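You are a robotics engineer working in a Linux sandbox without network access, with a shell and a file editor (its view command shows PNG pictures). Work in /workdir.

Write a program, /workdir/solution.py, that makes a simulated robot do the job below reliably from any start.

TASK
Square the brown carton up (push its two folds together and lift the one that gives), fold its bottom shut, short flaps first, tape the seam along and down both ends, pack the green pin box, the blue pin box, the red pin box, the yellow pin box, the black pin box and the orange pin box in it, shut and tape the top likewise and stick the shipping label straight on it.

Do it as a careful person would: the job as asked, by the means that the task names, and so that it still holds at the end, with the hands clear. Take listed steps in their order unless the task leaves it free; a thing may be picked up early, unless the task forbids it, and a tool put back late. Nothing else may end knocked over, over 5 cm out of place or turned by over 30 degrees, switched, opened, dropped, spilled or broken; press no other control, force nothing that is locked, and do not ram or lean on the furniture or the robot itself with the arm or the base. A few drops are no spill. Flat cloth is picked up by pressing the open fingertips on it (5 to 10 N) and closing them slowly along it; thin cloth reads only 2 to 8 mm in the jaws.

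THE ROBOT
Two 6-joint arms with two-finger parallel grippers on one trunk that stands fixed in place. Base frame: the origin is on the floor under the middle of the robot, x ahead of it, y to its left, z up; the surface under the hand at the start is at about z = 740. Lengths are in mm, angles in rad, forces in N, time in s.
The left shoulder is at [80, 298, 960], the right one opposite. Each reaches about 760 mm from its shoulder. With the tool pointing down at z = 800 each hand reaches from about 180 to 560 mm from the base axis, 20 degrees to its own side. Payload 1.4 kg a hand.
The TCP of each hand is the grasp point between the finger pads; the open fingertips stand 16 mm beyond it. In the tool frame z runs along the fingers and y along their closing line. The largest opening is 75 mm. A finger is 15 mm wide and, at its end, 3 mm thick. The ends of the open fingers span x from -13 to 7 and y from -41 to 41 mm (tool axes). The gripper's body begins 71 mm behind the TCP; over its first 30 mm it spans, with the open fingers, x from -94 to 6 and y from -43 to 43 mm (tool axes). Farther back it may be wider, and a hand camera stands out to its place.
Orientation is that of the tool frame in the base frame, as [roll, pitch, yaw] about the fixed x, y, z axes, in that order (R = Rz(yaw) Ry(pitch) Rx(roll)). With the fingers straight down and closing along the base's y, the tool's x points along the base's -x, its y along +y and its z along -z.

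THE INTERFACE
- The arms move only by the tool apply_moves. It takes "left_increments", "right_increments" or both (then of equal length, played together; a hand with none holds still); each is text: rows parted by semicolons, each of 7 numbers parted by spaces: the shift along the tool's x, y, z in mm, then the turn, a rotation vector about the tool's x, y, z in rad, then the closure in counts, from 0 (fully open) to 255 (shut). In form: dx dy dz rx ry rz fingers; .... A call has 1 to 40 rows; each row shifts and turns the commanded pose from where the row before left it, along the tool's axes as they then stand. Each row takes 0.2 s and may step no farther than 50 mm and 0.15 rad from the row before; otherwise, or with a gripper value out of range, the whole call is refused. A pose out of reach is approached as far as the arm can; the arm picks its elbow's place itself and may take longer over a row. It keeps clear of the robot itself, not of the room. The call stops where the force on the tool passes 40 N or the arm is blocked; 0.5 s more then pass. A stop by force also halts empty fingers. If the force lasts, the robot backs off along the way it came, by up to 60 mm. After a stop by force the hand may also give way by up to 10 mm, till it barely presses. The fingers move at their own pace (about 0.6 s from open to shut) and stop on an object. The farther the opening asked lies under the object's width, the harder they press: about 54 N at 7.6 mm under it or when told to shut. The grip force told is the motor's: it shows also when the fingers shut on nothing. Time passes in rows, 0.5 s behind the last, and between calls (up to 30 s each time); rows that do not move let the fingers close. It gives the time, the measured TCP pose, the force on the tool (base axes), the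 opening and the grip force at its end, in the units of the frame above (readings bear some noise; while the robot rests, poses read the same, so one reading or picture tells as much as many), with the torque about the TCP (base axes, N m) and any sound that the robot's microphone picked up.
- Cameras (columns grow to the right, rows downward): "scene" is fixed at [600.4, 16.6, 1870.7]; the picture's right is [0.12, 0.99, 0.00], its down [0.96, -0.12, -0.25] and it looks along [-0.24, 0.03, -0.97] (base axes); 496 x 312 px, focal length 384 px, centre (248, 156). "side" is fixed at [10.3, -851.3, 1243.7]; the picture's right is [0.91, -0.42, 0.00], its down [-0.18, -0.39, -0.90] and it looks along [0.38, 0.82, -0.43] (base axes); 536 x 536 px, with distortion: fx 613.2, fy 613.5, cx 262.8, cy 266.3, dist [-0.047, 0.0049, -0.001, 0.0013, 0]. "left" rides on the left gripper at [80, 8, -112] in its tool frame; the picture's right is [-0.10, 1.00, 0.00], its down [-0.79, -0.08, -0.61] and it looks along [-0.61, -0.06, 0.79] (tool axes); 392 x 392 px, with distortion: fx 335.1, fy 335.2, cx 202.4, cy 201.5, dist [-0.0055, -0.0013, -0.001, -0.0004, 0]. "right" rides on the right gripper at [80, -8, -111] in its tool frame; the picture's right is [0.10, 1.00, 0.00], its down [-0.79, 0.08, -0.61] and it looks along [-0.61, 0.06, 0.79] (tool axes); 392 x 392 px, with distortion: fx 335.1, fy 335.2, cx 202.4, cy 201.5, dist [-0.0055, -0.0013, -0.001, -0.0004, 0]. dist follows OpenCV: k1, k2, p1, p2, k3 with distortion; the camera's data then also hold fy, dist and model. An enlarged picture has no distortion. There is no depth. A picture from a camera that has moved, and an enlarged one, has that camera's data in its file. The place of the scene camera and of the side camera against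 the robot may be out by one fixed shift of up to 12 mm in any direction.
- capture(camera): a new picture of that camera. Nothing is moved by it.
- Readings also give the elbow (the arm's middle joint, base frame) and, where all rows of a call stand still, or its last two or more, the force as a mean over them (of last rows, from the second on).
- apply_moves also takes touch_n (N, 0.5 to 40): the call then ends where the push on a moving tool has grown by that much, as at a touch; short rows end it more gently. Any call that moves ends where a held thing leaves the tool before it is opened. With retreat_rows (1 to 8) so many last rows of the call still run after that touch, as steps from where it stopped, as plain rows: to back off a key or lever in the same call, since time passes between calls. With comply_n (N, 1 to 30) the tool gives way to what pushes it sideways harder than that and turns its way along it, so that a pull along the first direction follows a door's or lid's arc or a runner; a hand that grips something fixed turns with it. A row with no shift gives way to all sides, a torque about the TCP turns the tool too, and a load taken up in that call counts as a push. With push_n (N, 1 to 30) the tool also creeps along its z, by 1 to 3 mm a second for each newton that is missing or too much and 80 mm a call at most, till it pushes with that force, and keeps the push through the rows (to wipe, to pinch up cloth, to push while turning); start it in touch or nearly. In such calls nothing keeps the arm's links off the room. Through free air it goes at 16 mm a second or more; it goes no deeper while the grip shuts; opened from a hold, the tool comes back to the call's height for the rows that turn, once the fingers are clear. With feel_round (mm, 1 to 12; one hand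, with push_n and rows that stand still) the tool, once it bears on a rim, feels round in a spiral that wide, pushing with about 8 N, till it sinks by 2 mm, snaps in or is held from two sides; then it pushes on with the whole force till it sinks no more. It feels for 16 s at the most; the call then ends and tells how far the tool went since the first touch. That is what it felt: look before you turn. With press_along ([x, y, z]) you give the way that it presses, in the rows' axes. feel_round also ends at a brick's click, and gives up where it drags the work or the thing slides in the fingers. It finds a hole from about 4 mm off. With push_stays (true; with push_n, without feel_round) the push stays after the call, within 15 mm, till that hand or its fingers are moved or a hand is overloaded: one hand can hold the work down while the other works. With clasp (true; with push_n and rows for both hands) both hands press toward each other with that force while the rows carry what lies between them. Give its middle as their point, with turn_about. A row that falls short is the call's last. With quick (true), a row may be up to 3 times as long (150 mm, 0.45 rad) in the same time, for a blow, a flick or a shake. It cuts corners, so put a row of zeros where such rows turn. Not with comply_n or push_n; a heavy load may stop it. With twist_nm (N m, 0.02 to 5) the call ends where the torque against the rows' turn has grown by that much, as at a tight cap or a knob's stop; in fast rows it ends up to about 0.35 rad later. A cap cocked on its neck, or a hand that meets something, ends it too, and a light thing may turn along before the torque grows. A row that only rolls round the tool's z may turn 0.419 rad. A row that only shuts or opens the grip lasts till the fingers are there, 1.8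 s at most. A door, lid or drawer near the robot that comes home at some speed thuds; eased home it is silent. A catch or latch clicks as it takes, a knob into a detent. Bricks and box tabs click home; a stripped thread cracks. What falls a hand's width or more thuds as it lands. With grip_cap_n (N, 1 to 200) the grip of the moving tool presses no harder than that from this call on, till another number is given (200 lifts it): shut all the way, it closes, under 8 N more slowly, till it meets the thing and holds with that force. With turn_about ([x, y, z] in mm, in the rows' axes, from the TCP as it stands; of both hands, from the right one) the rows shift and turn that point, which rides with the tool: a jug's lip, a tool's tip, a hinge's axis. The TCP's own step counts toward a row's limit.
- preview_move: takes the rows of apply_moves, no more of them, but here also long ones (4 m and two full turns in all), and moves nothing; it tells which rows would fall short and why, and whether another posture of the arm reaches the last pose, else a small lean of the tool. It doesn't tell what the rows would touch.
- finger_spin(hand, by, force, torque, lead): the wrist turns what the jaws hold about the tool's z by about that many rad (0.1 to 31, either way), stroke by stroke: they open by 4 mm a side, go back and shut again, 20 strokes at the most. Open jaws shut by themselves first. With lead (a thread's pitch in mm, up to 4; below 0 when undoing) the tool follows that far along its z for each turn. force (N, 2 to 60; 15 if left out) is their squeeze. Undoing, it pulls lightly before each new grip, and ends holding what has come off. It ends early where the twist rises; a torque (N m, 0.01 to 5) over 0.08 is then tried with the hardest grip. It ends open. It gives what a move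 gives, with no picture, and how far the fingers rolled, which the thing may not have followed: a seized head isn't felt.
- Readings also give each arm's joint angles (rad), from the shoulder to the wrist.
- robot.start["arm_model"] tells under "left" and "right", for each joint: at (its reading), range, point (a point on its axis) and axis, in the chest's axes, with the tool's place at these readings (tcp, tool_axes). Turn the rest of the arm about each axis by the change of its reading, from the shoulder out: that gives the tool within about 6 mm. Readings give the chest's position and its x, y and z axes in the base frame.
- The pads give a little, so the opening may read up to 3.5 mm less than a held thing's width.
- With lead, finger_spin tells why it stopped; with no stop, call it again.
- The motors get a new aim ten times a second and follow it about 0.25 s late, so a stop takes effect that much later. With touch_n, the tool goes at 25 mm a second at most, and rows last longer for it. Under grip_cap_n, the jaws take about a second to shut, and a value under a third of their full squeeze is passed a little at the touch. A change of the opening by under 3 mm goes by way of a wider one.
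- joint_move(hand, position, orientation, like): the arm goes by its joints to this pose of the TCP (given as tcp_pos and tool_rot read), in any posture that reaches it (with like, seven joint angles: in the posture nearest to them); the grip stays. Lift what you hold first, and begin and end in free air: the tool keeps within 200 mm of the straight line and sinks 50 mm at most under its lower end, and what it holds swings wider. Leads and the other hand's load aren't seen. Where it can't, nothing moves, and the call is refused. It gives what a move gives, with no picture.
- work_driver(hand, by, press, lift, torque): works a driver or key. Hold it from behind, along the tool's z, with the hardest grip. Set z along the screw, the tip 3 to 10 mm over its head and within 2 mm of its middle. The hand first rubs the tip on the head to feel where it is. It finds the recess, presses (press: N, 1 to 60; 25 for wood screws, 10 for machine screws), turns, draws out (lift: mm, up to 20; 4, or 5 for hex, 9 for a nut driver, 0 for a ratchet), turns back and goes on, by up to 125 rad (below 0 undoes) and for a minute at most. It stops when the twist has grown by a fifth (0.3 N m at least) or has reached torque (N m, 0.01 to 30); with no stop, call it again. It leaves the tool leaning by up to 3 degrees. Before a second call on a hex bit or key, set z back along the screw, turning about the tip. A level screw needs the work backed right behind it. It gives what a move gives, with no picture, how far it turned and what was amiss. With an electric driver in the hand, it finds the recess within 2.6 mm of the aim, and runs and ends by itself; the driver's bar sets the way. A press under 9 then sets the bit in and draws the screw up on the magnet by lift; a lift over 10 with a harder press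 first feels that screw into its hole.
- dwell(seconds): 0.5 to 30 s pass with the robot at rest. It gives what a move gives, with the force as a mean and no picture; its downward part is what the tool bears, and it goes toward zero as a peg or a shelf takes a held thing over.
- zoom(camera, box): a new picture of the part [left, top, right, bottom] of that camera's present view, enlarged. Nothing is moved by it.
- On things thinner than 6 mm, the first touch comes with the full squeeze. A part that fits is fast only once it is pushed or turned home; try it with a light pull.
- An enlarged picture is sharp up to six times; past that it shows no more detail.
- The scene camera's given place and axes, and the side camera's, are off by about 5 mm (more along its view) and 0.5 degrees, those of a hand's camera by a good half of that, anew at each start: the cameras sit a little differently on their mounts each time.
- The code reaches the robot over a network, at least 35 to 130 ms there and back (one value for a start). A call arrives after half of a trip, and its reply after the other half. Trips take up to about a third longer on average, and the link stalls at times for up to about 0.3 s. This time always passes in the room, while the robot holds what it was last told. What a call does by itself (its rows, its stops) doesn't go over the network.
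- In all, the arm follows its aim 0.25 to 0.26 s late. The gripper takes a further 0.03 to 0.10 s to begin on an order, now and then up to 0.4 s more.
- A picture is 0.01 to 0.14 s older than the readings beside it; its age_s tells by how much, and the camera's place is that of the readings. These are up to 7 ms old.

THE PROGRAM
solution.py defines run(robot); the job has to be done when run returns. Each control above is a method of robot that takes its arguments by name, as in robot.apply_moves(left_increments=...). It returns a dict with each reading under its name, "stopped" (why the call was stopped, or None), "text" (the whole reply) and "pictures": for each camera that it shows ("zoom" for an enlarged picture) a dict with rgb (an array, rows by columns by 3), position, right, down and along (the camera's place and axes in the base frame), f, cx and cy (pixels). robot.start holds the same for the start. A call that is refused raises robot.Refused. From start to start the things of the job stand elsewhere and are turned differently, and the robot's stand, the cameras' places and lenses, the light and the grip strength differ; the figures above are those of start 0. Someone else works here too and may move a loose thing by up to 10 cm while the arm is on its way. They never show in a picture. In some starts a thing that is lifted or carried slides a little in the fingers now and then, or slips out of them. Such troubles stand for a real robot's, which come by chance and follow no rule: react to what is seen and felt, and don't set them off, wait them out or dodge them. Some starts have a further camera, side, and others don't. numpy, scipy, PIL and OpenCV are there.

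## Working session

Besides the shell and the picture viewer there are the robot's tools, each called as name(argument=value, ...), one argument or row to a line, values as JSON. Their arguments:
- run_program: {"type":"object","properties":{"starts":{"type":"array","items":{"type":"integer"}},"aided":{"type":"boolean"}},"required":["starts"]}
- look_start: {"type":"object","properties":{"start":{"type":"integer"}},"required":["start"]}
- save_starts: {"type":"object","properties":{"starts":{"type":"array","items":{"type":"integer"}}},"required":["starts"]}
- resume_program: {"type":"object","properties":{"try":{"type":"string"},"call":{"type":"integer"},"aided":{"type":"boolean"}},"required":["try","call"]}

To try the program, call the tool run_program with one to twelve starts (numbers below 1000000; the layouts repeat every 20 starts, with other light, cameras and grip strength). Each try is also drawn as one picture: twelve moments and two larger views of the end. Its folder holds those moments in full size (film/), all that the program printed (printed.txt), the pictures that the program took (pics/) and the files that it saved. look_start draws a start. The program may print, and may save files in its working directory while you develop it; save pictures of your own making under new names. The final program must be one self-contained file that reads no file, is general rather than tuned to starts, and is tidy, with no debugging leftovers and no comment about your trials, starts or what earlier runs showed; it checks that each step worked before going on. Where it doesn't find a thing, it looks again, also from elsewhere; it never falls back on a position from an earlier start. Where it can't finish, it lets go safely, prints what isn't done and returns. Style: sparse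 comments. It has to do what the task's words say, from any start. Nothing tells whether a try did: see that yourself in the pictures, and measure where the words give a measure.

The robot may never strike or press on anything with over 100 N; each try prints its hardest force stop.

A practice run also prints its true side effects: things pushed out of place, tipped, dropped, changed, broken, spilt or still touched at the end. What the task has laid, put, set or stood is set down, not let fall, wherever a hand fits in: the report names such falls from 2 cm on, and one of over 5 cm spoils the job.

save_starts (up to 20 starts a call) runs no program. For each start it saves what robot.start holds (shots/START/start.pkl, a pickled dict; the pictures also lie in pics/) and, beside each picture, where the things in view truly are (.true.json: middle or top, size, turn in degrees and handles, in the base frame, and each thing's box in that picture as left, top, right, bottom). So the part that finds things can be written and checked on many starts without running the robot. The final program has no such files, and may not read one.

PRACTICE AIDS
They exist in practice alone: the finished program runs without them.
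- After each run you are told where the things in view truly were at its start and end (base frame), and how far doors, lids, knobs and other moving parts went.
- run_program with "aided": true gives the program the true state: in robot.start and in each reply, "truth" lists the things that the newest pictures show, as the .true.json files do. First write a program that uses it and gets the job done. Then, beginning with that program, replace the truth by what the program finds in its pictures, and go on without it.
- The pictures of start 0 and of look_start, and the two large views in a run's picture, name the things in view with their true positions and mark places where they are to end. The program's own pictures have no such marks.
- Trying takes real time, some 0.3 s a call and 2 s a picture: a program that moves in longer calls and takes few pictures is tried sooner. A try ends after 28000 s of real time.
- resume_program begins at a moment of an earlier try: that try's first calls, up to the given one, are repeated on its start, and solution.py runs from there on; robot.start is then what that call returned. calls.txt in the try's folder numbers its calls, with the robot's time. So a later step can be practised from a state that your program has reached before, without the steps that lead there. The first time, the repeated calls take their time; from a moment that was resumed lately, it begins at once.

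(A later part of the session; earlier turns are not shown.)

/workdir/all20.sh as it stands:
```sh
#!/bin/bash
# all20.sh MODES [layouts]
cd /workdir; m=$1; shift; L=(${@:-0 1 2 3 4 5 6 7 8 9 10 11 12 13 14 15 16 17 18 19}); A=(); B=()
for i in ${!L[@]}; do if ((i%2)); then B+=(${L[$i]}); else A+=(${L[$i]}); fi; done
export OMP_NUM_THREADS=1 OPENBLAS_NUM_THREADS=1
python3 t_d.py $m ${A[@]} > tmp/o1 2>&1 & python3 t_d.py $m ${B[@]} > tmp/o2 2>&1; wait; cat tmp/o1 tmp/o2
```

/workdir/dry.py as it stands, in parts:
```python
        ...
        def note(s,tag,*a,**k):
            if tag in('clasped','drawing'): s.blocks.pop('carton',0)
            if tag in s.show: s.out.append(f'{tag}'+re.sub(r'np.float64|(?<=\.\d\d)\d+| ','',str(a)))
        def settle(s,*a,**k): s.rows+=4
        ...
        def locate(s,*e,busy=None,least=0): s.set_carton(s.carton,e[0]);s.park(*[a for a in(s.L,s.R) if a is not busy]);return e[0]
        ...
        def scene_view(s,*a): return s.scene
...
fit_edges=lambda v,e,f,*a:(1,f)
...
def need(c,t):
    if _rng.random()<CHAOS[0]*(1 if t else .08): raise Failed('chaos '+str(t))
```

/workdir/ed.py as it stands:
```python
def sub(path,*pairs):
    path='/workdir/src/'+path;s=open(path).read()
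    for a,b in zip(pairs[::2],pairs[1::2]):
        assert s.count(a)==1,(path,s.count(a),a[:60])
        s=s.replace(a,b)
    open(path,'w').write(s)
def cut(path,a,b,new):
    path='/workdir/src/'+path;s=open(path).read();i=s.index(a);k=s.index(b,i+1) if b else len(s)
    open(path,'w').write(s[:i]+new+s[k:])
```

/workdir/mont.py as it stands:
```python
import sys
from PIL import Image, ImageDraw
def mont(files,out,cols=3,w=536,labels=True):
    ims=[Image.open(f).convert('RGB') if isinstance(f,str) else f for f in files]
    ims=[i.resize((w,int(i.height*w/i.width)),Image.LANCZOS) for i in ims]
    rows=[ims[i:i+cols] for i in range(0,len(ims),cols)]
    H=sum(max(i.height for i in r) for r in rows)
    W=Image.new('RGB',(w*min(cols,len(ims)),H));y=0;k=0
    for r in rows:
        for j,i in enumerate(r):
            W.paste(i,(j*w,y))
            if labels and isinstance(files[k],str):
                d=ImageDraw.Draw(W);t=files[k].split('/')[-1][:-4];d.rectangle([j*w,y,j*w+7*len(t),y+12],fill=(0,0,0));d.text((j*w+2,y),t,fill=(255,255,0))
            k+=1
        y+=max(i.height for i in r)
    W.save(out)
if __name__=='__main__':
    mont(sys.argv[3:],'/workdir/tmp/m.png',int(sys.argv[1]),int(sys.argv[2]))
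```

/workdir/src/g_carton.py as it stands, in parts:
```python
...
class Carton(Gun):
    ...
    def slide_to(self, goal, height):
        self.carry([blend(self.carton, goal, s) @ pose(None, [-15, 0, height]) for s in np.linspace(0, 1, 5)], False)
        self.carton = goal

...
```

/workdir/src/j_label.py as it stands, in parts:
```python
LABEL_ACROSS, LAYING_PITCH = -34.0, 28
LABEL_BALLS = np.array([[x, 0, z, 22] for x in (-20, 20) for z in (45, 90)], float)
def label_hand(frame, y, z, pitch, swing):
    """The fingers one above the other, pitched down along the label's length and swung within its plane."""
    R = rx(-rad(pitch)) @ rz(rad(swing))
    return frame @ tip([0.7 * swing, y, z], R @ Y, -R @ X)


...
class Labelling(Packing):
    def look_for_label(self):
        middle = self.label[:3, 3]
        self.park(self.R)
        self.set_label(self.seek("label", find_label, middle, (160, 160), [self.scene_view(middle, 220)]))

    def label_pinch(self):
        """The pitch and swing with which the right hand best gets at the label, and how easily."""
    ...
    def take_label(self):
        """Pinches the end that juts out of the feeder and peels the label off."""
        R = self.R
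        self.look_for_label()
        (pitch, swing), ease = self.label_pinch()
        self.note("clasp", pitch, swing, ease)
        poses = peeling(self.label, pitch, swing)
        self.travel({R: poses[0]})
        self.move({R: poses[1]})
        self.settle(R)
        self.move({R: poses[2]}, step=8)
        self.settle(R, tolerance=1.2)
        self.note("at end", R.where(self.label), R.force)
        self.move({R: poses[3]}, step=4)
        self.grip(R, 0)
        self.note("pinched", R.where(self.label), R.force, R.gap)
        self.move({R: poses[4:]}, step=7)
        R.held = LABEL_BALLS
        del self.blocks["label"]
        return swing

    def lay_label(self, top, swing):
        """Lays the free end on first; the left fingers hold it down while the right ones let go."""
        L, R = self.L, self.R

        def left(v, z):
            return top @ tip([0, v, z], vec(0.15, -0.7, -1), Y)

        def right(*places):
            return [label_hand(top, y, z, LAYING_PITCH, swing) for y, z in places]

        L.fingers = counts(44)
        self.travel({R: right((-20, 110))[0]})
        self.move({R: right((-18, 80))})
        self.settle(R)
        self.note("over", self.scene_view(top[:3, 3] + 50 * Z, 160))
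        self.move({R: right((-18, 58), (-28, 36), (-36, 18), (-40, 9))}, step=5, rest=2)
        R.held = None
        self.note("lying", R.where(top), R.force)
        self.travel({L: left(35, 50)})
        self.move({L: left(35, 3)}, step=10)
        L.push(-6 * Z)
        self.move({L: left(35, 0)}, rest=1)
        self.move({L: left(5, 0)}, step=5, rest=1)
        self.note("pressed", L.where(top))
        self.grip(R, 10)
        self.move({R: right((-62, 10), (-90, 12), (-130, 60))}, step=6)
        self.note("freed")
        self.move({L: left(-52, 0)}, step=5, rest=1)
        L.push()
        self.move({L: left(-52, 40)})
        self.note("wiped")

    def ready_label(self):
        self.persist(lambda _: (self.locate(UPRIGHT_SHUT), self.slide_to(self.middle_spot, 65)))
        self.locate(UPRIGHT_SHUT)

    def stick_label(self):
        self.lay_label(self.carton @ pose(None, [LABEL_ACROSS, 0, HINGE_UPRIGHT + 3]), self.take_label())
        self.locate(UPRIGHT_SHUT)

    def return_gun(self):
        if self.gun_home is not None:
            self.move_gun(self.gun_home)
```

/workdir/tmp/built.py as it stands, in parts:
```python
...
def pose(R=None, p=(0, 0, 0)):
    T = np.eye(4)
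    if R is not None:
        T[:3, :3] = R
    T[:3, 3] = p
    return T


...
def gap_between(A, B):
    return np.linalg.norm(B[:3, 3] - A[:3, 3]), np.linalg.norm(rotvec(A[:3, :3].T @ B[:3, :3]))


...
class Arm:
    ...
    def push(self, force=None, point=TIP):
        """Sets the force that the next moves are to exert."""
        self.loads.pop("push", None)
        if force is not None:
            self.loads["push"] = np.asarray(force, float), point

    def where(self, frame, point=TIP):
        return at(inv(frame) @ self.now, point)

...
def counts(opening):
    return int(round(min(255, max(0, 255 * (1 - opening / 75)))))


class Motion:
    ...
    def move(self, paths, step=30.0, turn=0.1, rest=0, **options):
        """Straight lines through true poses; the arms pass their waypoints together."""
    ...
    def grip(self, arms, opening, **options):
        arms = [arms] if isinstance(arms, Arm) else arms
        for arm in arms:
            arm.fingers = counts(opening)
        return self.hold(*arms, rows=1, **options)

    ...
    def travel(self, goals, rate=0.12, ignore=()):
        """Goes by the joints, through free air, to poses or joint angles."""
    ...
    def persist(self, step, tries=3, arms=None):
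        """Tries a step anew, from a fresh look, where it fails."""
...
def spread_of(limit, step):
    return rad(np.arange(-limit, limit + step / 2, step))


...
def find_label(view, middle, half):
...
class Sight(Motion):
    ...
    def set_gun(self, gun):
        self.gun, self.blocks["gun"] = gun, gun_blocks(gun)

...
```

run_program(
  starts=[0,6,7,9,16],
  aided=true,
)

```text
start 0: the program ran to its end; ended at 105 s after 64 calls; force stops 0; side effects: none; picture: runs/052_start0/film.png
truly, at the start (base frame, mm): brown carton middle [435.0, 86.0, 742.0], turned -84.0 degrees; pin box middle [315.0, 317.0, 755.0], turned -93.0 degrees; brown carton inside top [393.0, 82.0, 823.0], turned -84.0 degrees; pin box middle [355.0, 459.0, 755.0], turned -163.0 degrees; pin box middle [396.0, 262.0, 755.0], turned -49.0 degrees; pin box middle [507.0, 438.0, 755.0], turned -114.0 degrees; pin box middle [525.0, 305.0, 755.0], turned -119.0 degrees; pin box middle [601.0, 437.0, 755.0], turned -71.0 degrees; shipping label middle [326.0, -472.0, 815.0], turned -85.0 degrees; brown carton front bottom flap middle [347.0, 78.0, 742.0], turned to 0.0 degrees (shut 90.0, open 0.0); brown carton left bottom flap middle [347.0, 108.0, 748.0], turned to 0.0 degrees (shut 90.0, open 0.0); brown carton back bottom flap middle [362.0, -81.0, 751.0], turned to 0.0 degrees (shut 90.0, open 0.0); brown carton right bottom flap middle [369.0, -111.0, 745.0], turned to -0.0 degrees (shut 90.0, open 0.0); brown carton left wall middle [432.0, 116.0, 748.0], turned to 2.0 degrees (shut 90.0, open 0.0); brown carton back wall middle [451.0, -73.0, 751.0], turned to 178.0 degrees (shut 90.0, open 0.0); brown carton right wall middle [454.0, -103.0, 745.0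], turned to 2.0 degrees (shut 90.0, open 0.0)
truly, at the end (base frame, mm): brown carton middle [440.0, 23.0, 742.0], turned -80.0 degrees; pin box middle [315.0, 317.0, 755.0], turned -93.0 degrees; brown carton inside top [398.0, 16.0, 823.0], turned -80.0 degrees; pin box middle [355.0, 459.0, 755.0], turned -163.0 degrees; pin box middle [396.0, 262.0, 755.0], turned -49.0 degrees; pin box middle [507.0, 438.0, 755.0], turned -114.0 degrees; pin box middle [525.0, 305.0, 755.0], turned -119.0 degrees; pin box middle [601.0, 437.0, 755.0], turned -71.0 degrees; shipping label middle [427.0, -28.0, 753.0], turned 11.0 degrees; label feeder middle [352.0, -469.0, 777.0], turned -85.0 degrees
truly, parts that move: brown carton front bottom flap turns from 90 (shut) to 0 (open) degrees: 0 at the start, 0 to 0.1 on the way, 0.1 at the end; brown carton left bottom flap turns from 90 (shut) to 0 (open) degrees: 0 at the start, 0 to 0.3 on the way, 0.2 at the end; brown carton back bottom flap turns from 90 (shut) to 0 (open) degrees: 0 at the start, 0 to 0 on the way, 0 at the end; brown carton right bottom flap turns from 90 (shut) to 0 (open) degrees: -0 at the start, -0 to -0 on the way, 0 at the end; brown carton left wall turns from 90 (shut) to 0 (open) degrees: 2 at the start, 2 to 2 on the way, 2 at the end; brown carton back wall turns from 90 (shut) to 0 (open) degrees: 178 at the start, 178 to 178 on the way, 178 at the end; brown carton right wall turns from 90 (shut) to 0 (open) degrees: 2 at the start, 2 to 2 on the way, 2 at the end; brown carton left top flap turns from 90 (shut) to 0 (open) degrees: 0 at the start, 0 to 0 on the way, 0 at the end

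start 6: the program ran to its end; ended at 105 s after 60 calls; force stops 0; side effects: none; picture: runs/052_start6/film.png
truly, at the start (base frame, mm): brown carton middle [339.0, -93.0, 742.0], turned -90.0 degrees; pin box middle [318.0, 136.0, 755.0], turned 20.0 degrees; brown carton inside top [297.0, -93.0, 823.0], turned -90.0 degrees; pin box middle [225.0, 219.0, 755.0], turned -111.0 degrees; pin box middle [309.0, 316.0, 755.0], turned -179.0 degrees; pin box middle [521.0, 259.0, 755.0], turned 89.0 degrees; pin box middle [466.0, 135.0, 755.0], turned -159.0 degrees; pin box middle [334.0, 217.0, 755.0], turned 4.0 degrees; shipping label middle [307.0, -613.0, 815.0], turned -69.0 degrees; brown carton left bottom flap middle [255.0, -63.0, 748.0], turned to 0.0 degrees (shut 90.0, open 0.0); brown carton front bottom flap middle [251.0, -93.0, 742.0], turned to 0.0 degrees (shut 90.0, open 0.0); brown carton left wall middle [340.0, -63.0, 748.0], turned to 2.0 degrees (shut 90.0, open 0.0); brown carton left top flap middle [424.0, -63.0, 748.0], turned to 0.0 degrees (shut 90.0, open 0.0); brown carton front top flap middle [428.0, -94.0, 742.0], turned to 0.0 degrees (shut 90.0, open 0.0); brown carton back bottom flap middle [250.0, -253.0, 751.0], turned to 0.0 degrees (shut 90.0, open 0.0); brown carton back wall middle [339.0, -253.0, 751.0], turned to 178.0 degrees (shut 90.0, open 0.0)
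truly, at the end (base frame, mm): brown carton middle [344.0, -150.0, 742.0], turned -89.0 degrees; pin box middle [318.0, 136.0, 755.0], turned 20.0 degrees; brown carton inside top [302.0, -150.0, 823.0], turned -89.0 degrees; pin box middle [225.0, 219.0, 755.0], turned -111.0 degrees; pin box middle [309.0, 316.0, 755.0], turned -179.0 degrees; pin box middle [521.0, 259.0, 755.0], turned 89.0 degrees; pin box middle [466.0, 135.0, 755.0], turned -159.0 degrees; pin box middle [334.0, 217.0, 755.0], turned 4.0 degrees; shipping label middle [328.0, -198.0, 753.0], turned 0.0 degrees; red tape gun middle [333.0, -474.0, 769.0], turned -14.0 degrees; label feeder middle [332.0, -604.0, 777.0], turned -69.0 degrees; brown carton right bottom flap middle [261.0, -340.0, 745.0], turned to 0.1 degrees (shut 90.0, open 0.0); brown carton back bottom flap middle [257.0, -310.0, 751.0], turned to 0.0 degrees (shut 90.0, open 0.0); brown carton right wall middle [346.0, -340.0, 745.0], turned to 2.0 degrees (shut 90.0, open 0.0); brown carton back wall middle [346.0, -310.0, 751.0], turned to 178.0 degrees (shut 90.0, open 0.0); brown carton back top flap middle [435.0, -309.0, 751.0], turned to 0.0 degrees (shut 90.0, open 0.0)
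truly, parts that move: brown carton left bottom flap turns from 90 (shut) to 0 (open) degrees: 0 at the start, 0 to 0.2 on the way, 0.2 at the end; brown carton front bottom flap turns from 90 (shut) to 0 (open) degrees: 0 at the start, 0 to 0.1 on the way, 0.1 at the end; brown carton left wall turns from 90 (shut) to 0 (open) degrees: 2 at the start, 2 to 2 on the way, 2 at the end; brown carton left top flap turns from 90 (shut) to 0 (open) degrees: 0 at the start, 0 to 0 on the way, 0 at the end; brown carton front top flap turns from 90 (shut) to 0 (open) degrees: 0 at the start, 0 to 0 on the way, 0 at the end; brown carton back bottom flap turns from 90 (shut) to 0 (open) degrees: 0 at the start, 0 to 0 on the way, 0 at the end; brown carton back wall turns from 90 (shut) to 0 (open) degrees: 178 at the start, 178 to 178 on the way, 178 at the end; brown carton right bottom flap turns from 90 (shut) to 0 (open) degrees: -0 at the start, -0 to 0.1 on the way, 0.1 at the end

start 7: the program ran to its end; ended at 113 s after 62 calls; force stops 0; side effects: none; picture: runs/052_start7/film.png
truly, at the start (base frame, mm): brown carton middle [379.0, -47.0, 742.0], turned -93.0 degrees; pin box middle [588.0, 220.0, 755.0], turned 94.0 degrees; brown carton inside top [337.0, -44.0, 823.0], turned -93.0 degrees; pin box middle [243.0, 195.0, 755.0], turned 92.0 degrees; pin box middle [347.0, 143.0, 755.0], turned -10.0 degrees; pin box middle [337.0, 275.0, 755.0], turned -108.0 degrees; pin box middle [484.0, 204.0, 755.0], turned -18.0 degrees; pin box middle [426.0, 346.0, 755.0], turned 122.0 degrees; shipping label middle [295.0, -572.0, 815.0], turned -77.0 degrees; brown carton front bottom flap middle [290.0, -42.0, 742.0], turned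 to 0.0 degrees (shut 90.0, open 0.0); brown carton back bottom flap middle [281.0, -201.0, 751.0], turned to 0.0 degrees (shut 90.0, open 0.0); brown carton left bottom flap middle [296.0, -12.0, 748.0], turned to 0.0 degrees (shut 90.0, open 0.0); brown carton back wall middle [370.0, -206.0, 751.0], turned to 178.0 degrees (shut 90.0, open 0.0); brown carton left wall middle [381.0, -17.0, 748.0], turned to 2.0 degrees (shut 90.0, open 0.0); brown carton front top flap middle [468.0, -52.0, 742.0], turned to 0.0 degrees (shut 90.0, open 0.0); brown carton left top flap middle [466.0, -22.0, 748.0], turned to 0.0 degrees (shut 90.0, open 0.0)
truly, at the end (base frame, mm): brown carton middle [377.0, -98.0, 742.0], turned -88.0 degrees; pin box middle [588.0, 220.0, 755.0], turned 94.0 degrees; brown carton inside top [335.0, -99.0, 823.0], turned -88.0 degrees; pin box middle [243.0, 195.0, 755.0], turned 92.0 degrees; pin box middle [347.0, 143.0, 755.0], turned -10.0 degrees; pin box middle [337.0, 275.0, 755.0], turned -108.0 degrees; pin box middle [484.0, 204.0, 755.0], turned -18.0 degrees; pin box middle [426.0, 346.0, 755.0], turned 122.0 degrees; shipping label middle [361.0, -157.0, 753.0], turned 1.0 degrees; label feeder middle [320.0, -566.0, 777.0], turned -77.0 degrees; red tape gun middle [440.0, -421.0, 769.0], turned -5.0 degrees; brown carton back bottom flap middle [294.0, -261.0, 751.0], turned to 0.0 degrees (shut 90.0, open 0.0); brown carton back wall middle [383.0, -257.0, 751.0], turned to 178.0 degrees (shut 90.0, open 0.0)
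truly, parts that move: brown carton front bottom flap turns from 90 (shut) to 0 (open) degrees: 0 at the start, 0 to 0.1 on the way, 0.1 at the end; brown carton back bottom flap turns from 90 (shut) to 0 (open) degrees: 0 at the start, 0 to 0 on the way, 0 at the end; brown carton left bottom flap turns from 90 (shut) to 0 (open) degrees: 0 at the start, 0 to 0.2 on the way, 0.2 at the end; brown carton back wall turns from 90 (shut) to 0 (open) degrees: 178 at the start, 178 to 178 on the way, 178 at the end; brown carton left wall turns from 90 (shut) to 0 (open) degrees: 2 at the start, 2 to 2 on the way, 2 at the end; brown carton front top flap turns from 90 (shut) to 0 (open) degrees: 0 at the start, 0 to 0 on the way, 0 at the end; brown carton left top flap turns from 90 (shut) to 0 (open) degrees: 0 at the start, 0 to 0 on the way, 0 at the end; brown carton back top flap turns from 90 (shut) to 0 (open) degrees: 0 at the start, 0 to 0 on the way, 0 at the end

start 9: the program ran to its end; ended at 94 s after 54 calls; force stops 1, the hardest at 44 N; side effects: pk label is still touched; picture: runs/052_start9/film.png
truly, at the start (base frame, mm): brown carton middle [302.0, 130.0, 742.0], turned -90.0 degrees; pin box middle [315.0, 465.0, 755.0], turned -4.0 degrees; brown carton inside top [260.0, 130.0, 823.0], turned -90.0 degrees; pin box middle [385.0, 287.0, 755.0], turned 0.0 degrees; pin box middle [436.0, 457.0, 755.0], turned 110.0 degrees; pin box middle [298.0, 385.0, 755.0], turned 14.0 degrees; pin box middle [250.0, 300.0, 755.0], turned -20.0 degrees; pin box middle [521.0, 387.0, 755.0], turned -75.0 degrees; shipping label middle [246.0, -429.0, 815.0], turned -80.0 degrees; brown carton back wall middle [301.0, -30.0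, 751.0], turned to 178.0 degrees (shut 90.0, open 0.0); brown carton back bottom flap middle [212.0, -29.0, 751.0], turned to 0.0 degrees (shut 90.0, open 0.0); brown carton front bottom flap middle [213.0, 131.0, 742.0], turned to 0.0 degrees (shut 90.0, open 0.0); brown carton left wall middle [302.0, 160.0, 748.0], turned to 2.0 degrees (shut 90.0, open 0.0); brown carton left bottom flap middle [217.0, 161.0, 748.0], turned to 0.0 degrees (shut 90.0, open 0.0); brown carton back top flap middle [390.0, -30.0, 751.0], turned to 0.0 degrees (shut 90.0, open 0.0); brown carton front top flap middle [391.0, 130.0, 742.0], turned to 0.0 degrees (shut 90.0, open 0.0)
truly, at the end (base frame, mm): brown carton middle [302.0, 125.0, 742.0], turned -90.0 degrees; pin box middle [315.0, 465.0, 755.0], turned -4.0 degrees; brown carton inside top [259.0, 125.0, 823.0], turned -90.0 degrees; pin box middle [385.0, 287.0, 755.0], turned 0.0 degrees; pin box middle [436.0, 457.0, 755.0], turned 110.0 degrees; pin box middle [298.0, 385.0, 755.0], turned 14.0 degrees; pin box middle [250.0, 300.0, 755.0], turned -20.0 degrees; pin box middle [521.0, 387.0, 755.0], turned -75.0 degrees; shipping label middle [282.0, 76.0, 761.0], turned 0.0 degrees; brown carton left wall middle [302.0, 155.0, 748.0], turned to 2.0 degrees (shut 90.0, open 0.0); brown carton back wall middle [301.0, -35.0, 751.0], turned to 178.0 degrees (shut 90.0, open 0.0); brown carton front bottom flap middle [213.0, 125.0, 742.0], turned to 0.1 degrees (shut 90.0, open 0.0); brown carton left bottom flap middle [217.0, 155.0, 748.0], turned to 0.1 degrees (shut 90.0, open 0.0); brown carton back bottom flap middle [212.0, -35.0, 751.0], turned to 0.0 degrees (shut 90.0, open 0.0); brown carton back top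 flap middle [390.0, -35.0, 751.0], turned to 0.0 degrees (shut 90.0, open 0.0); brown carton front top flap middle [390.0, 125.0, 742.0], turned to 0.0 degrees (shut 90.0, open 0.0)
truly, parts that move: brown carton back wall turns from 90 (shut) to 0 (open) degrees: 178 at the start, 178 to 178 on the way, 178 at the end; brown carton back bottom flap turns from 90 (shut) to 0 (open) degrees: 0 at the start, 0 to 0 on the way, 0 at the end; brown carton front bottom flap turns from 90 (shut) to 0 (open) degrees: 0 at the start, 0 to 0.1 on the way, 0.1 at the end; brown carton left wall turns from 90 (shut) to 0 (open) degrees: 2 at the start, 2 to 2 on the way, 2 at the end; brown carton left bottom flap turns from 90 (shut) to 0 (open) degrees: 0 at the start, 0 to 0.3 on the way, 0.1 at the end; brown carton back top flap turns from 90 (shut) to 0 (open) degrees: 0 at the start, 0 to 0 on the way, 0 at the end; brown carton front top flap turns from 90 (shut) to 0 (open) degrees: 0 at the start, 0 to 0 on the way, 0 at the end; brown carton left top flap turns from 90 (shut) to 0 (open) degrees: 0 at the start, 0 to 0 on the way, 0 at the end

start 16: the program ran to its end; ended at 106 s after 60 calls; force stops 0; side effects: none; picture: runs/052_start16/film.png
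truly, at the start (base frame, mm): brown carton middle [439.0, 57.0, 742.0], turned -100.0 degrees; pin box middle [323.0, 270.0, 755.0], turned 157.0 degrees; brown carton inside top [397.0, 65.0, 823.0], turned -100.0 degrees; pin box middle [353.0, 371.0, 755.0], turned 4.0 degrees; pin box middle [494.0, 281.0, 755.0], turned -87.0 degrees; pin box middle [464.0, 395.0, 755.0], turned -75.0 degrees; pin box middle [580.0, 313.0, 755.0], turned -66.0 degrees; pin box middle [566.0, 419.0, 755.0], turned 67.0 degrees; shipping label middle [511.0, -459.0, 815.0], turned -119.0 degrees; brown carton back bottom flap middle [324.0, -85.0, 751.0], turned to 0.0 degrees (shut 90.0, open 0.0); brown carton front bottom flap middle [351.0, 73.0, 742.0], turned to 0.0 degrees (shut 90.0, open 0.0); brown carton left bottom flap middle [360.0, 102.0, 748.0], turned to 0.0 degrees (shut 90.0, open 0.0); brown carton back wall middle [412.0, -100.0, 751.0], turned to 178.0 degrees (shut 90.0, open 0.0); brown carton left wall middle [444.0, 87.0, 748.0], turned to 2.0 degrees (shut 90.0, open 0.0); brown carton back top flap middle [499.0, -115.0, 751.0], turned to 0.0 degrees (shut 90.0, open 0.0); brown carton front top flap middle [526.0, 42.0, 742.0], turned to 0.0 degrees (shut 90.0, open 0.0)
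truly, at the end (base frame, mm): brown carton middle [435.0, 3.0, 742.0], turned -96.0 degrees; pin box middle [323.0, 270.0, 755.0], turned 157.0 degrees; brown carton inside top [393.0, 8.0, 823.0], turned -96.0 degrees; pin box middle [353.0, 371.0, 755.0], turned 4.0 degrees; pin box middle [494.0, 281.0, 755.0], turned -87.0 degrees; pin box middle [464.0, 395.0, 755.0], turned -75.0 degrees; pin box middle [580.0, 313.0, 755.0], turned -66.0 degrees; pin box middle [566.0, 419.0, 755.0], turned 67.0 degrees; shipping label middle [407.0, -46.0, 752.0], turned -6.0 degrees; red tape gun middle [427.0, -324.0, 769.0], turned -11.0 degrees; label feeder middle [534.0, -472.0, 777.0], turned -119.0 degrees
truly, parts that move: brown carton back bottom flap turns from 90 (shut) to 0 (open) degrees: 0 at the start, 0 to 0 on the way, 0 at the end; brown carton front bottom flap turns from 90 (shut) to 0 (open) degrees: 0 at the start, 0 to 0.1 on the way, 0.1 at the end; brown carton left bottom flap turns from 90 (shut) to 0 (open) degrees: 0 at the start, 0 to 0.1 on the way, 0.1 at the end; brown carton back wall turns from 90 (shut) to 0 (open) degrees: 178 at the start, 178 to 178 on the way, 178 at the end; brown carton left wall turns from 90 (shut) to 0 (open) degrees: 2 at the start, 2 to 2 on the way, 2 at the end; brown carton back top flap turns from 90 (shut) to 0 (open) degrees: 0 at the start, 0 to 0 on the way, 0 at the end; brown carton front top flap turns from 90 (shut) to 0 (open) degrees: 0 at the start, 0 to 0 on the way, 0 at the end; brown carton left top flap turns from 90 (shut) to 0 (open) degrees: 0 at the start, 0 to 0 on the way, 0 at the end
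```

```bash
cd /workdir; for d in runs/052*; do echo $d; grep -v ^CHECK $d/log.txt | cut -c1-260; done; rm -f tmp/m.png; python3 mont.py 6 290 runs/052*/s0*.png
```

```text
runs/052_start0
52s #32 clasp 45 0 0.70 
60s #39 at end [-0.3 -42.3 -5.6] [0.1 0.7 -0.3] 
63s #42 pinched [-0.4 -33.7 16.6] [-4.3 0.5 4.7] 0.00 C[435, 86, 742] yaw-84 tilt0 backW=178 gun[457, -279, 769] yaw-5 tilt0
top <419,22,749|5.8>
74s #49 over 
78s #51 lying [-5.1 -30.8 15.8] [-2.5 -0.1 2.0] C[434, 84, 742] yaw-84 tilt0 backW=178
89s #56 pressed [3.8 34.9 10.7] C[435, 83, 742] yaw-84 tilt0 backW=178
94s #59 freed C[438, 73, 742] yaw-84 tilt0 backW=178
99s #62 wiped C[440, 23, 742] yaw-80 tilt0 backW=178
{'name': 'shipping label', 'centre': [427.0, -28.0, 753.0], 'size': [76.0, 114.0, 0.0], 'yaw': 11.0, 'tilt': 2, 'foot_top_z': [752.0, 755.0]}
105s #64 final 
runs/052_start16
54s #32 clasp 45 0 0.70 
61s #37 at end [0.1 -42.1 -4.3] [-0.6 0.1 0.1] 
64s #40 pinched [-0.9 -29.6 15.2] [-1.0 0.4 1.2] 0.00 C[439, 57, 742] yaw-100 tilt0 backW=178 gun[429, -285, 769] yaw1 tilt0
top <405,9,749|-9.7>
74s #45 over 
78s #47 lying [-3.6 -34.2 13.5] [-0.7 -0.0 1.7] C[437, 55, 742] yaw-99 tilt0 backW=178
89s #52 pressed [3.8 35.9 10.3] C[437, 54, 742] yaw-99 tilt0 backW=178
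95s #55 freed C[437, 53, 742] yaw-99 tilt0 backW=178
99s #58 wiped C[435, 3, 742] yaw-96 tilt0 backW=178
{'name': 'shipping label', 'centre': [407.0, -46.0, 752.0], 'size': [76.0, 114.0, 0.0], 'yaw': -6.0, 'tilt': 1, 'foot_top_z': [751.0, 754.0]}
106s #60 final 
runs/052_start6
52s #32 clasp 45 0 0.70 
58s #37 at end [-0.6 -42.6 -4.4] [-1.1 -0.3 0.1] 
60s #40 pinched [-3.5 -33.0 13.7] [-3.0 0.8 4.2] 0.20 C[339, -93, 742] yaw-90 tilt0 backW=178 gun[362, -435, 769] yaw1 tilt0
top <317,-148,749|-0.2>
70s #45 over 
74s #47 lying [-3.9 -31.4 14.2] [-0.5 1.3 2.0] C[339, -96, 742] yaw-90 tilt0 backW=178
86s #52 pressed [3.7 30.6 11.3] C[339, -97, 742] yaw-90 tilt0 backW=178
92s #55 freed C[339, -99, 742] yaw-90 tilt0 backW=178
97s #58 wiped C[344, -150, 742] yaw-89 tilt0 backW=178
{'name': 'shipping label', 'centre': [328.0, -198.0, 753.0], 'size': [76.0, 114.0, 0.0], 'yaw': 0.0, 'tilt': 2, 'foot_top_z': [751.0, 754.0]}
105s #60 final 
runs/052_start7
59s #36 clasp 45 0 0.70 
68s #40 at end [-0.1 -43.1 -3.3] [-0.7 -0.6 0.8] 
70s #43 pinched [-5.1 -30.4 15.3] [-2.3 0.9 3.5] 0.40 C[379, -47, 742] yaw-93 tilt0 backW=178 gun[437, -397, 769] yaw6 tilt0
top <352,-107,749|-3.8>
79s #47 over 
83s #49 lying [-6.6 -35.0 13.6] [-1.4 0.5 1.8] C[378, -50, 742] yaw-93 tilt0 backW=178
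95s #54 pressed [3.1 30.9 11.7] C[378, -51, 742] yaw-93 tilt0 backW=178
101s #57 freed C[379, -52, 742] yaw-93 tilt0 backW=178
105s #60 wiped C[377, -98, 742] yaw-88 tilt0 backW=178
{'name': 'shipping label', 'centre': [361.0, -157.0, 753.0], 'size': [76.0, 114.0, 0.0], 'yaw': 1.0, 'tilt': 2, 'foot_top_z': [751.0, 754.0]}
113s #62 final 
runs/052_start9
56s #32 clasp 45 15 0.45 
66s #39 at end [10.1 -42.5 -4.7] [-0.1 -0.6 0.0] 
68s #42 pinched [10.4 -35.1 18.6] [-4.7 -1.4 6.5] 0.20 C[302, 130, 742] yaw-90 tilt0 backW=178 gun[344, -235, 769] yaw-3 tilt0
top <277,75,749|0.0>
78s #46 over 
83s #48 lying [9.0 -34.8 17.9] [-0.4 0.1 2.5] C[301, 126, 742] yaw-90 tilt0 backW=178
   STOP 52 stopped in row 7 (left hand): the force on the tool passed its limit a [-0.2, 1.8, 6.4] [-0.3, -1.7, 0.2]
GAVE UP in <function lab at 0x7f6a1ae3fb00> stopped in row 7 (left hand): the force on the tool passed its limit at 44 N (the readings are from after the stop); the commanded pose is now the measured one
93s #54 failed end C[301, 125, 742] yaw-90 tilt0 backW=178 box[315, 465, 755]t0 box[385, 287, 755]t0 box[436, 457, 755]t0 box[298, 385, 755]t0 box[250, 300, 755]t0 box[521, 387, 755]t0
```

View /workdir/tmp/m.png

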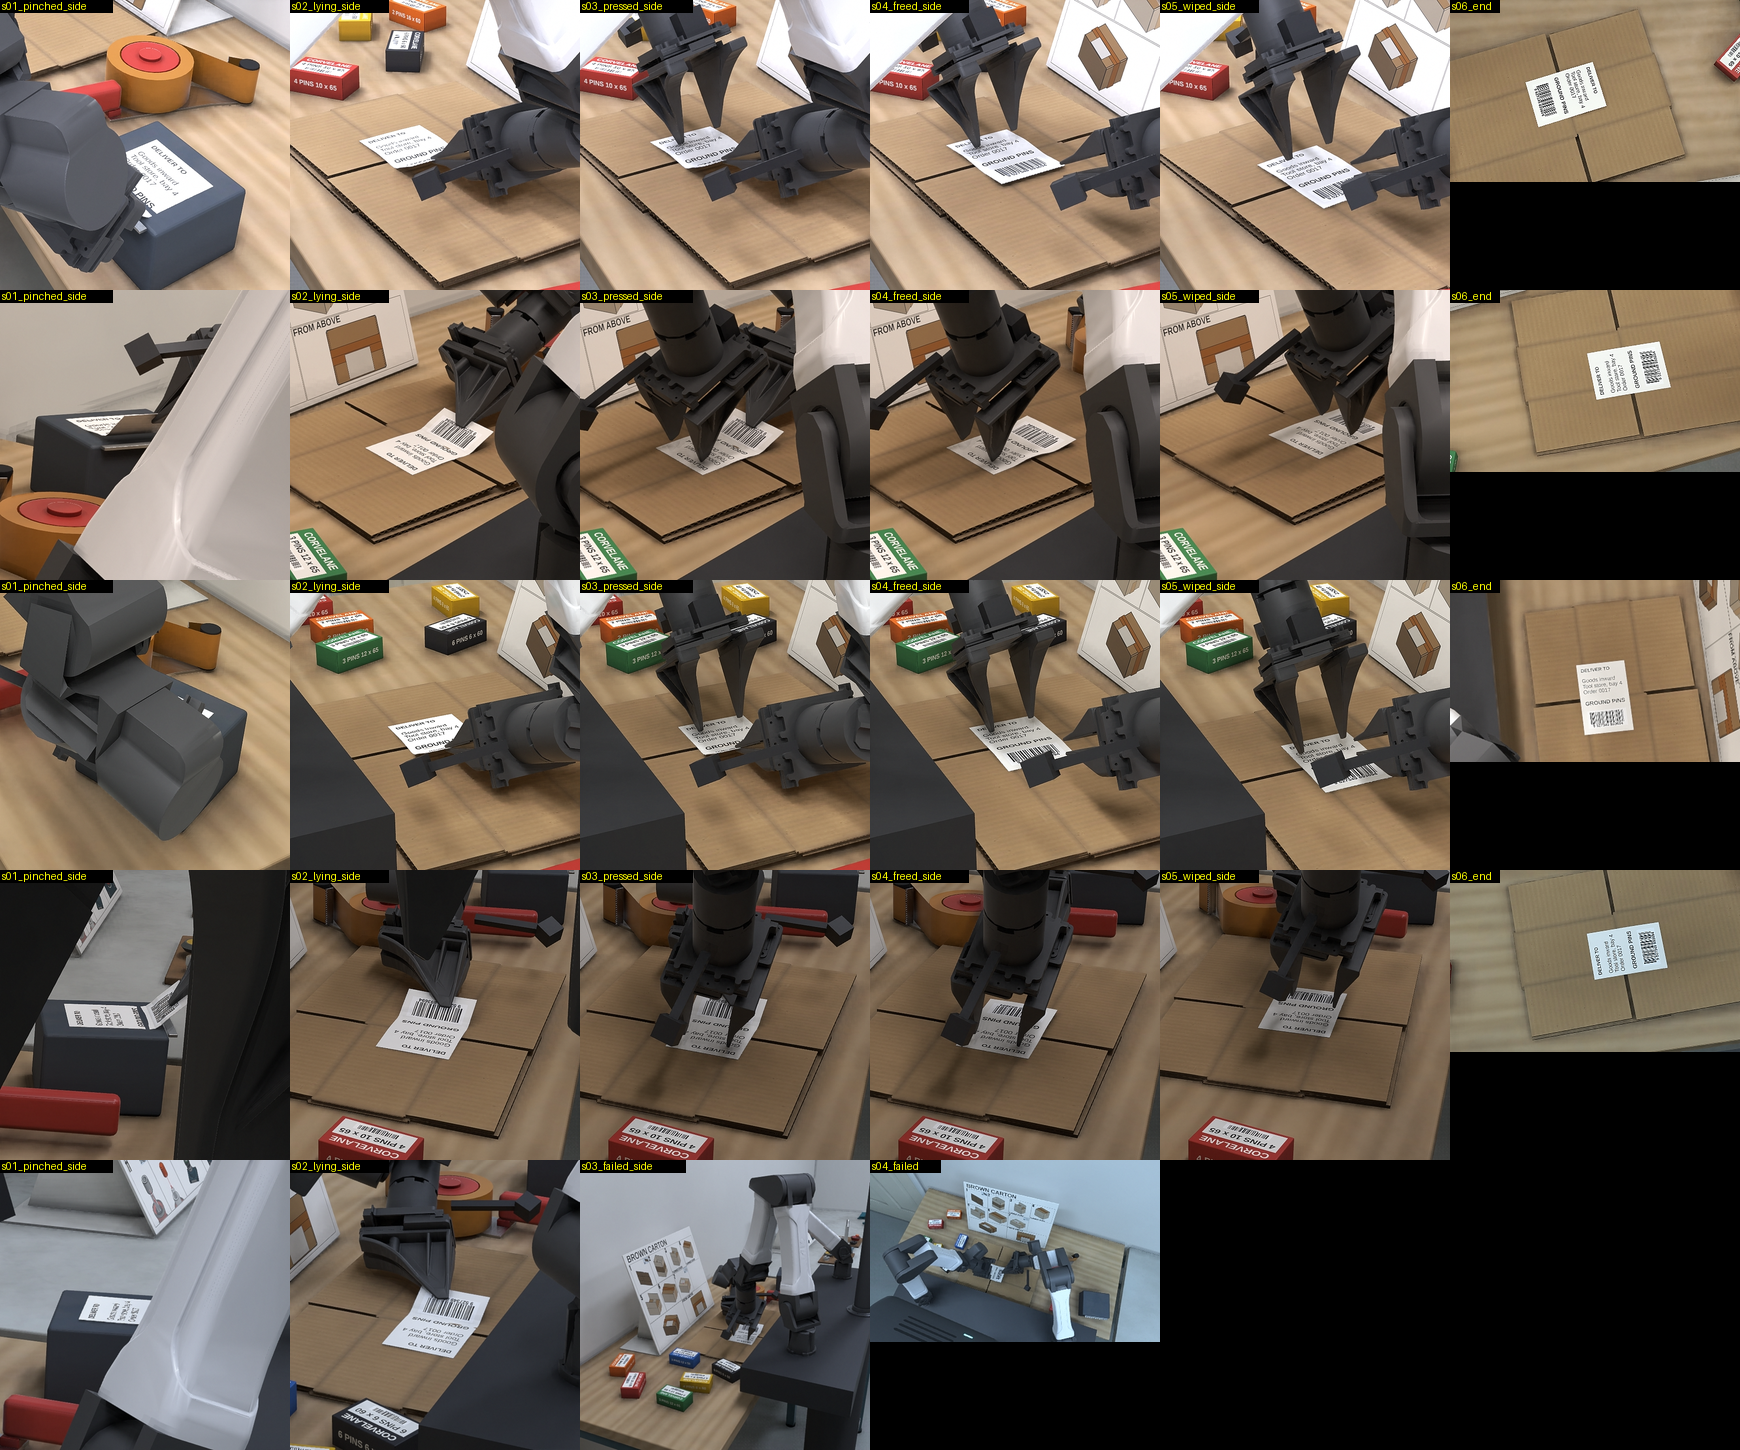

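```bash
cd /workdir; cat > tmp/e.py <<'E'
exec(open('/workdir/ed.py').read())
cut('j_label.py','        R.held = LABEL_BALLS','    def ready_label','''        R.held = LABEL_BALLS
        return swing

    def lay_label(self, top, swing):
        """Lays the free end on first; the left fingers hold it down while the right ones let go, then dab it on."""
        L, R = self.L, self.R

        def left(v, z):
            return top @ tip([0, v, z], vec(0, -0.6, -1), Y)

        def right(*places):
            return [label_hand(top, y, z, LAYING_PITCH, swing) for y, z in places]

        def dab(v):
            L.push()
            self.move({L: [left(L.where(top)[1], 16), left(v, 16), left(v, 4)]}, step=12)
            L.push(-7 * Z)
            self.move({L: left(v, 2)}, rest=2)

        L.fingers = counts(40)
        self.travel({R: right((-20, 110))[0]})
        feeder = self.label[:3, 3]
        need(find_label(self.scene_view(feeder, 220), feeder, (100, 100)) is None, "the label stayed on its feeder")
        self.move({R: right((-18, 80))})
        self.settle(R)
        self.move({R: right((-18, 58), (-28, 36), (-36, 18), (-40, 9))}, step=5, rest=2)
        R.held = None
        self.note("lying", R.where(top), R.force)
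        self.travel({L: left(42, 50)})
        self.settle(L)
        for v in (42, 24, 8):
            dab(v)
        self.note("pressed", L.where(top))
        self.grip(R, 10)
        self.move({R: right((-62, 10), (-90, 12), (-130, 60))}, step=6)
        self.move({R: right((-190, 130))})
        self.note("freed")
        for v in (-6, -20, -34, -48):
            dab(v)
        L.push()
        self.move({L: left(-48, 45)})
        self.note("wiped")

''')
cut('j_label.py','    def stick_label','    def return_gun','''    def stick_label(self):
        def top():
            return self.carton @ pose(None, [LABEL_ACROSS, 0, HINGE_UPRIGHT + 3])

        self.persist(lambda _: (self.locate(UPRIGHT_SHUT), self.lay_label(top(), self.take_label())))
        del self.blocks["label"]
        self.locate(UPRIGHT_SHUT)
        score, label = fit_edges([self.scene_view(top()[:3, 3], 160)], LABEL_EDGES, top(), 25, spread_of(12, 1), 0.8)
        self.note("label", score, inv(top()) @ label)
        need(score > 0.3 and gap_between(top(), label)[1] < rad(6), "the label does not lie straight on the carton")

''')
sub('j_label.py','''        self.persist(lambda _: (self.locate(UPRIGHT_SHUT), self.slide_to(self.middle_spot, 65)))
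        self.locate(UPRIGHT_SHUT)
''','''        self.persist(lambda _: (self.locate(UPRIGHT_SHUT), self.slide_to(self.middle_spot, 65)))
        self.look_for_label()
        if self.label_pinch()[1] < 0.3:
            parked = self.gun
            ease = self.label_pinch()[1]
            self.set_gun(self.gun_home)
            better = self.label_pinch()[1] > ease + 0.1
            self.set_gun(parked)
            if better:
                self.return_gun()
''','''        if self.gun_home is not None:
''','''        if self.gun_home is not None and max(np.divide(gap_between(self.gun, self.gun_home), (35, 0.2))) > 1:
''')
sub('j_label.py','''        if self.label_pinch()[1] < 0.3:
            parked = self.gun
            ease = self.label_pinch()[1]
            self.set_gun(self.gun_home)
            better = self.label_pinch()[1] > ease + 0.1
            self.set_gun(parked)
            if better:
                self.return_gun()
''','''        parked, ease = self.gun, self.label_pinch()[1]
        self.set_gun(self.gun_home)
        in_the_way = self.label_pinch()[1] > ease + 0.15
        self.set_gun(parked)
        if in_the_way:
            self.return_gun()
''')
E
python3 tmp/e.py; echo "find_label=lambda *a:None" >> dry.py;  time ./all20.sh bputl > tmp/a.txt; cat tmp/a.txt | cut -c1-250 | sed 's/[0-9]*s cpu[0-9]* //; s/r:label=-[0-9]@take_label:[0-9]*//; s/r:gun=3@[a-z_]*:[0-9]*//' | awk 'NF>1' | paste -s -d' ' | sed 's/ \([0-9]* \[\)/\n\1/g; s/  */ /g'
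```

```text
0 [588.7 40.3] <380,-105,740|44.0> seal_bottom r:gun=-6@take_gun:110 seal_top arms=18@shut_top:479/15,15 stick_label mr=0.04@lay_label:86/j4 
2 [475. -18.] <336,-169,740|32.9> move_gun r:label=3@lay_gun:123 seal_bottom r:cmast=-1@end_strip:100/14 r:label=-5@lay_gun:123 r:gun=-6@take_gun:110 seal_top arms=25@shut_top:479/15,15 r:own=-6@shut_longs:525 r:cmast=-2@end_strip:100/14 r:label=-3@take_gun:117 stick_label mr=0.05@lay_label:86/j4 
4 [471. -64.9] <332,-175,740|32.0> seal_bottom r:cmast=-2@end_strip:100/14 stand_upright l:green=3@carry:260 pack l:own=-0@take_box:63 seal_top arms=25@shut_top:479/15,15 r:own=-12@shut_longs:525 r:cmast=-2@end_strip:100/14 r:gun=-6@lay_gun:129 stick_label mr=0.05@lay_label:86/j4 
6 [ 487.4 -137.2] <348,-152,740|35.6> seal_bottom r:cmast=2@end_strip:100/14 seal_top arms=18@shut_top:479/15,15 r:own=3@shut_longs:525 r:cmast=2@end_strip:100/14 stick_label mr=0.05@lay_label:86/j4 
8 [595. 32.8] <380,-105,740|44.0> seal_bottom r:gun=-6@lay_gun:129 seal_top arms=18@shut_top:479/15,15 stick_label mr=0.04@lay_label:86/j4 
10 [487. -98.2] <348,-153,740|35.5> seal_bottom r:cmast=2@end_strip:100/14 r:gun=-6@lay_gun:129 seal_top arms=18@shut_top:479/15,15 r:own=2@shut_longs:525 r:cmast=2@end_strip:100/14 stick_label mr=0.05@lay_label:86/j4 
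12 [540.4 82.7] <380,-105,740|44.0> seal_bottom mr=0.05@lay_gun:122/j4 r:gun=-6@take_gun:110 seal_top arms=18@shut_top:479/15,15 stick_label mr=0.05@lay_label:86/j4 
14 [490. -37.1] <351,-148,740|36.3> seal_bottom r:cmast=2@end_strip:100/14 r:gun=-6@take_gun:110 seal_top arms=25@shut_top:479/15,15 r:cmast=2@end_strip:100/14 r:gun=-6@take_gun:110 stick_label mr=0.05@lay_label:86/j4 
16 [580. 4.4] <380,-105,740|44.0> move_gun r:feeder=-3@take_gun:117 seal_bottom r:gun=-6@take_gun:110 seal_top arms=25@shut_top:479/15,15 r:gun=-6@take_gun:110 ready_label r:feeder=1@lay_gun:125 stick_label mr=0.05@lay_label:86/j4 
18 [591.2 -87.9] <380,-105,740|44.0> seal_bottom r:gun=-6@lay_gun:129 seal_top arms=18@shut_top:479/15,15 stick_label mr=0.04@lay_label:86/j4 
1 [583. 5.1] <380,-105,740|44.0> seal_bottom r:gun=-6@take_gun:110 seal_top arms=18@shut_top:479/15,15 stick_label mr=0.05@lay_label:86/j4 
3 [545.2 28.6] <380,-105,740|44.0> seal_bottom r:gun=-6@lay_gun:129 seal_top arms=18@shut_top:479/15,15 r:gun=-6@lay_gun:129 stick_label mr=0.05@lay_label:86/j4 
5 [544.4 31.5] <380,-105,740|44.0> seal_bottom r:gun=-6@take_gun:110 seal_top arms=18@shut_top:479/15,15 r:gun=-6@lay_gun:129 stick_label mr=0.05@lay_label:86/j4 
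7 [535. -88.7] <380,-105,740|44.0> seal_top arms=18@shut_top:479/15,15 r:gun=-6@lay_gun:129 stick_label mr=0.05@lay_label:86/j4 
9 [471.6 79.2] <333,-174,740|32.1> move_gun r:own=-1@take_gun:110 seal_bottom r:cmast=-2@end_strip:100/14 mr=0.03@lay_gun:122/j4 r:gun=-6@take_gun:110 seal_top arms=25@shut_top:479/15,15 r:own=-12@shut_longs:525 r:cmast=-2@end_strip:100/14 r:gun=-6@take_gun:110 stick_label mr=0.00@lay_label:86/j4 return_gun r:own=-1@lay_gun:127 
11 [580. -43.5] <380,-105,740|44.0> move_gun r:wall=-14@take_gun:117 seal_bottom r:gun=-6@take_gun:110 seal_top arms=25@shut_top:479/15,15 r:gun=-6@take_gun:110 stick_label mr=0.05@lay_label:86/j4 return_gun r:wall=-14@lay_gun:125
13 [520. 82.2] <380,-105,740|44.0> seal_bottom r:gun=-6@take_gun:110 seal_top arms=18@shut_top:479/15,15 r:gun=-6@lay_gun:129 stick_label mr=0.05@lay_label:86/j4 
15 [ 491.4 -119.7] <352,-146,740|36.6> seal_bottom r:cmast=3@end_strip:100/14 r:gun=-6@take_gun:110 seal_top arms=25@shut_top:479/15,15 r:cmast=3@end_strip:100/14 r:gun=-6@take_gun:110 stick_label mr=0.05@lay_label:86/j4 
17 [651.6 -32.2] <422,-70,740|50.0> seal_bottom r:gun=-6@lay_gun:129 seal_top arms=25@shut_top:479/15,15 stick_label mr=0.00@lay_label:86/j4 
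19 [580. 65.9] <380,-105,740|44.0> seal_bottom r:gun=-6@take_gun:110 seal_top arms=25@shut_top:479/15,15 r:gun=-6@lay_gun:129 stick_label mr=0.05@lay_label:86/j4 
real	5m17.124s
user	10m1.982s
sys	0m0.446s
```

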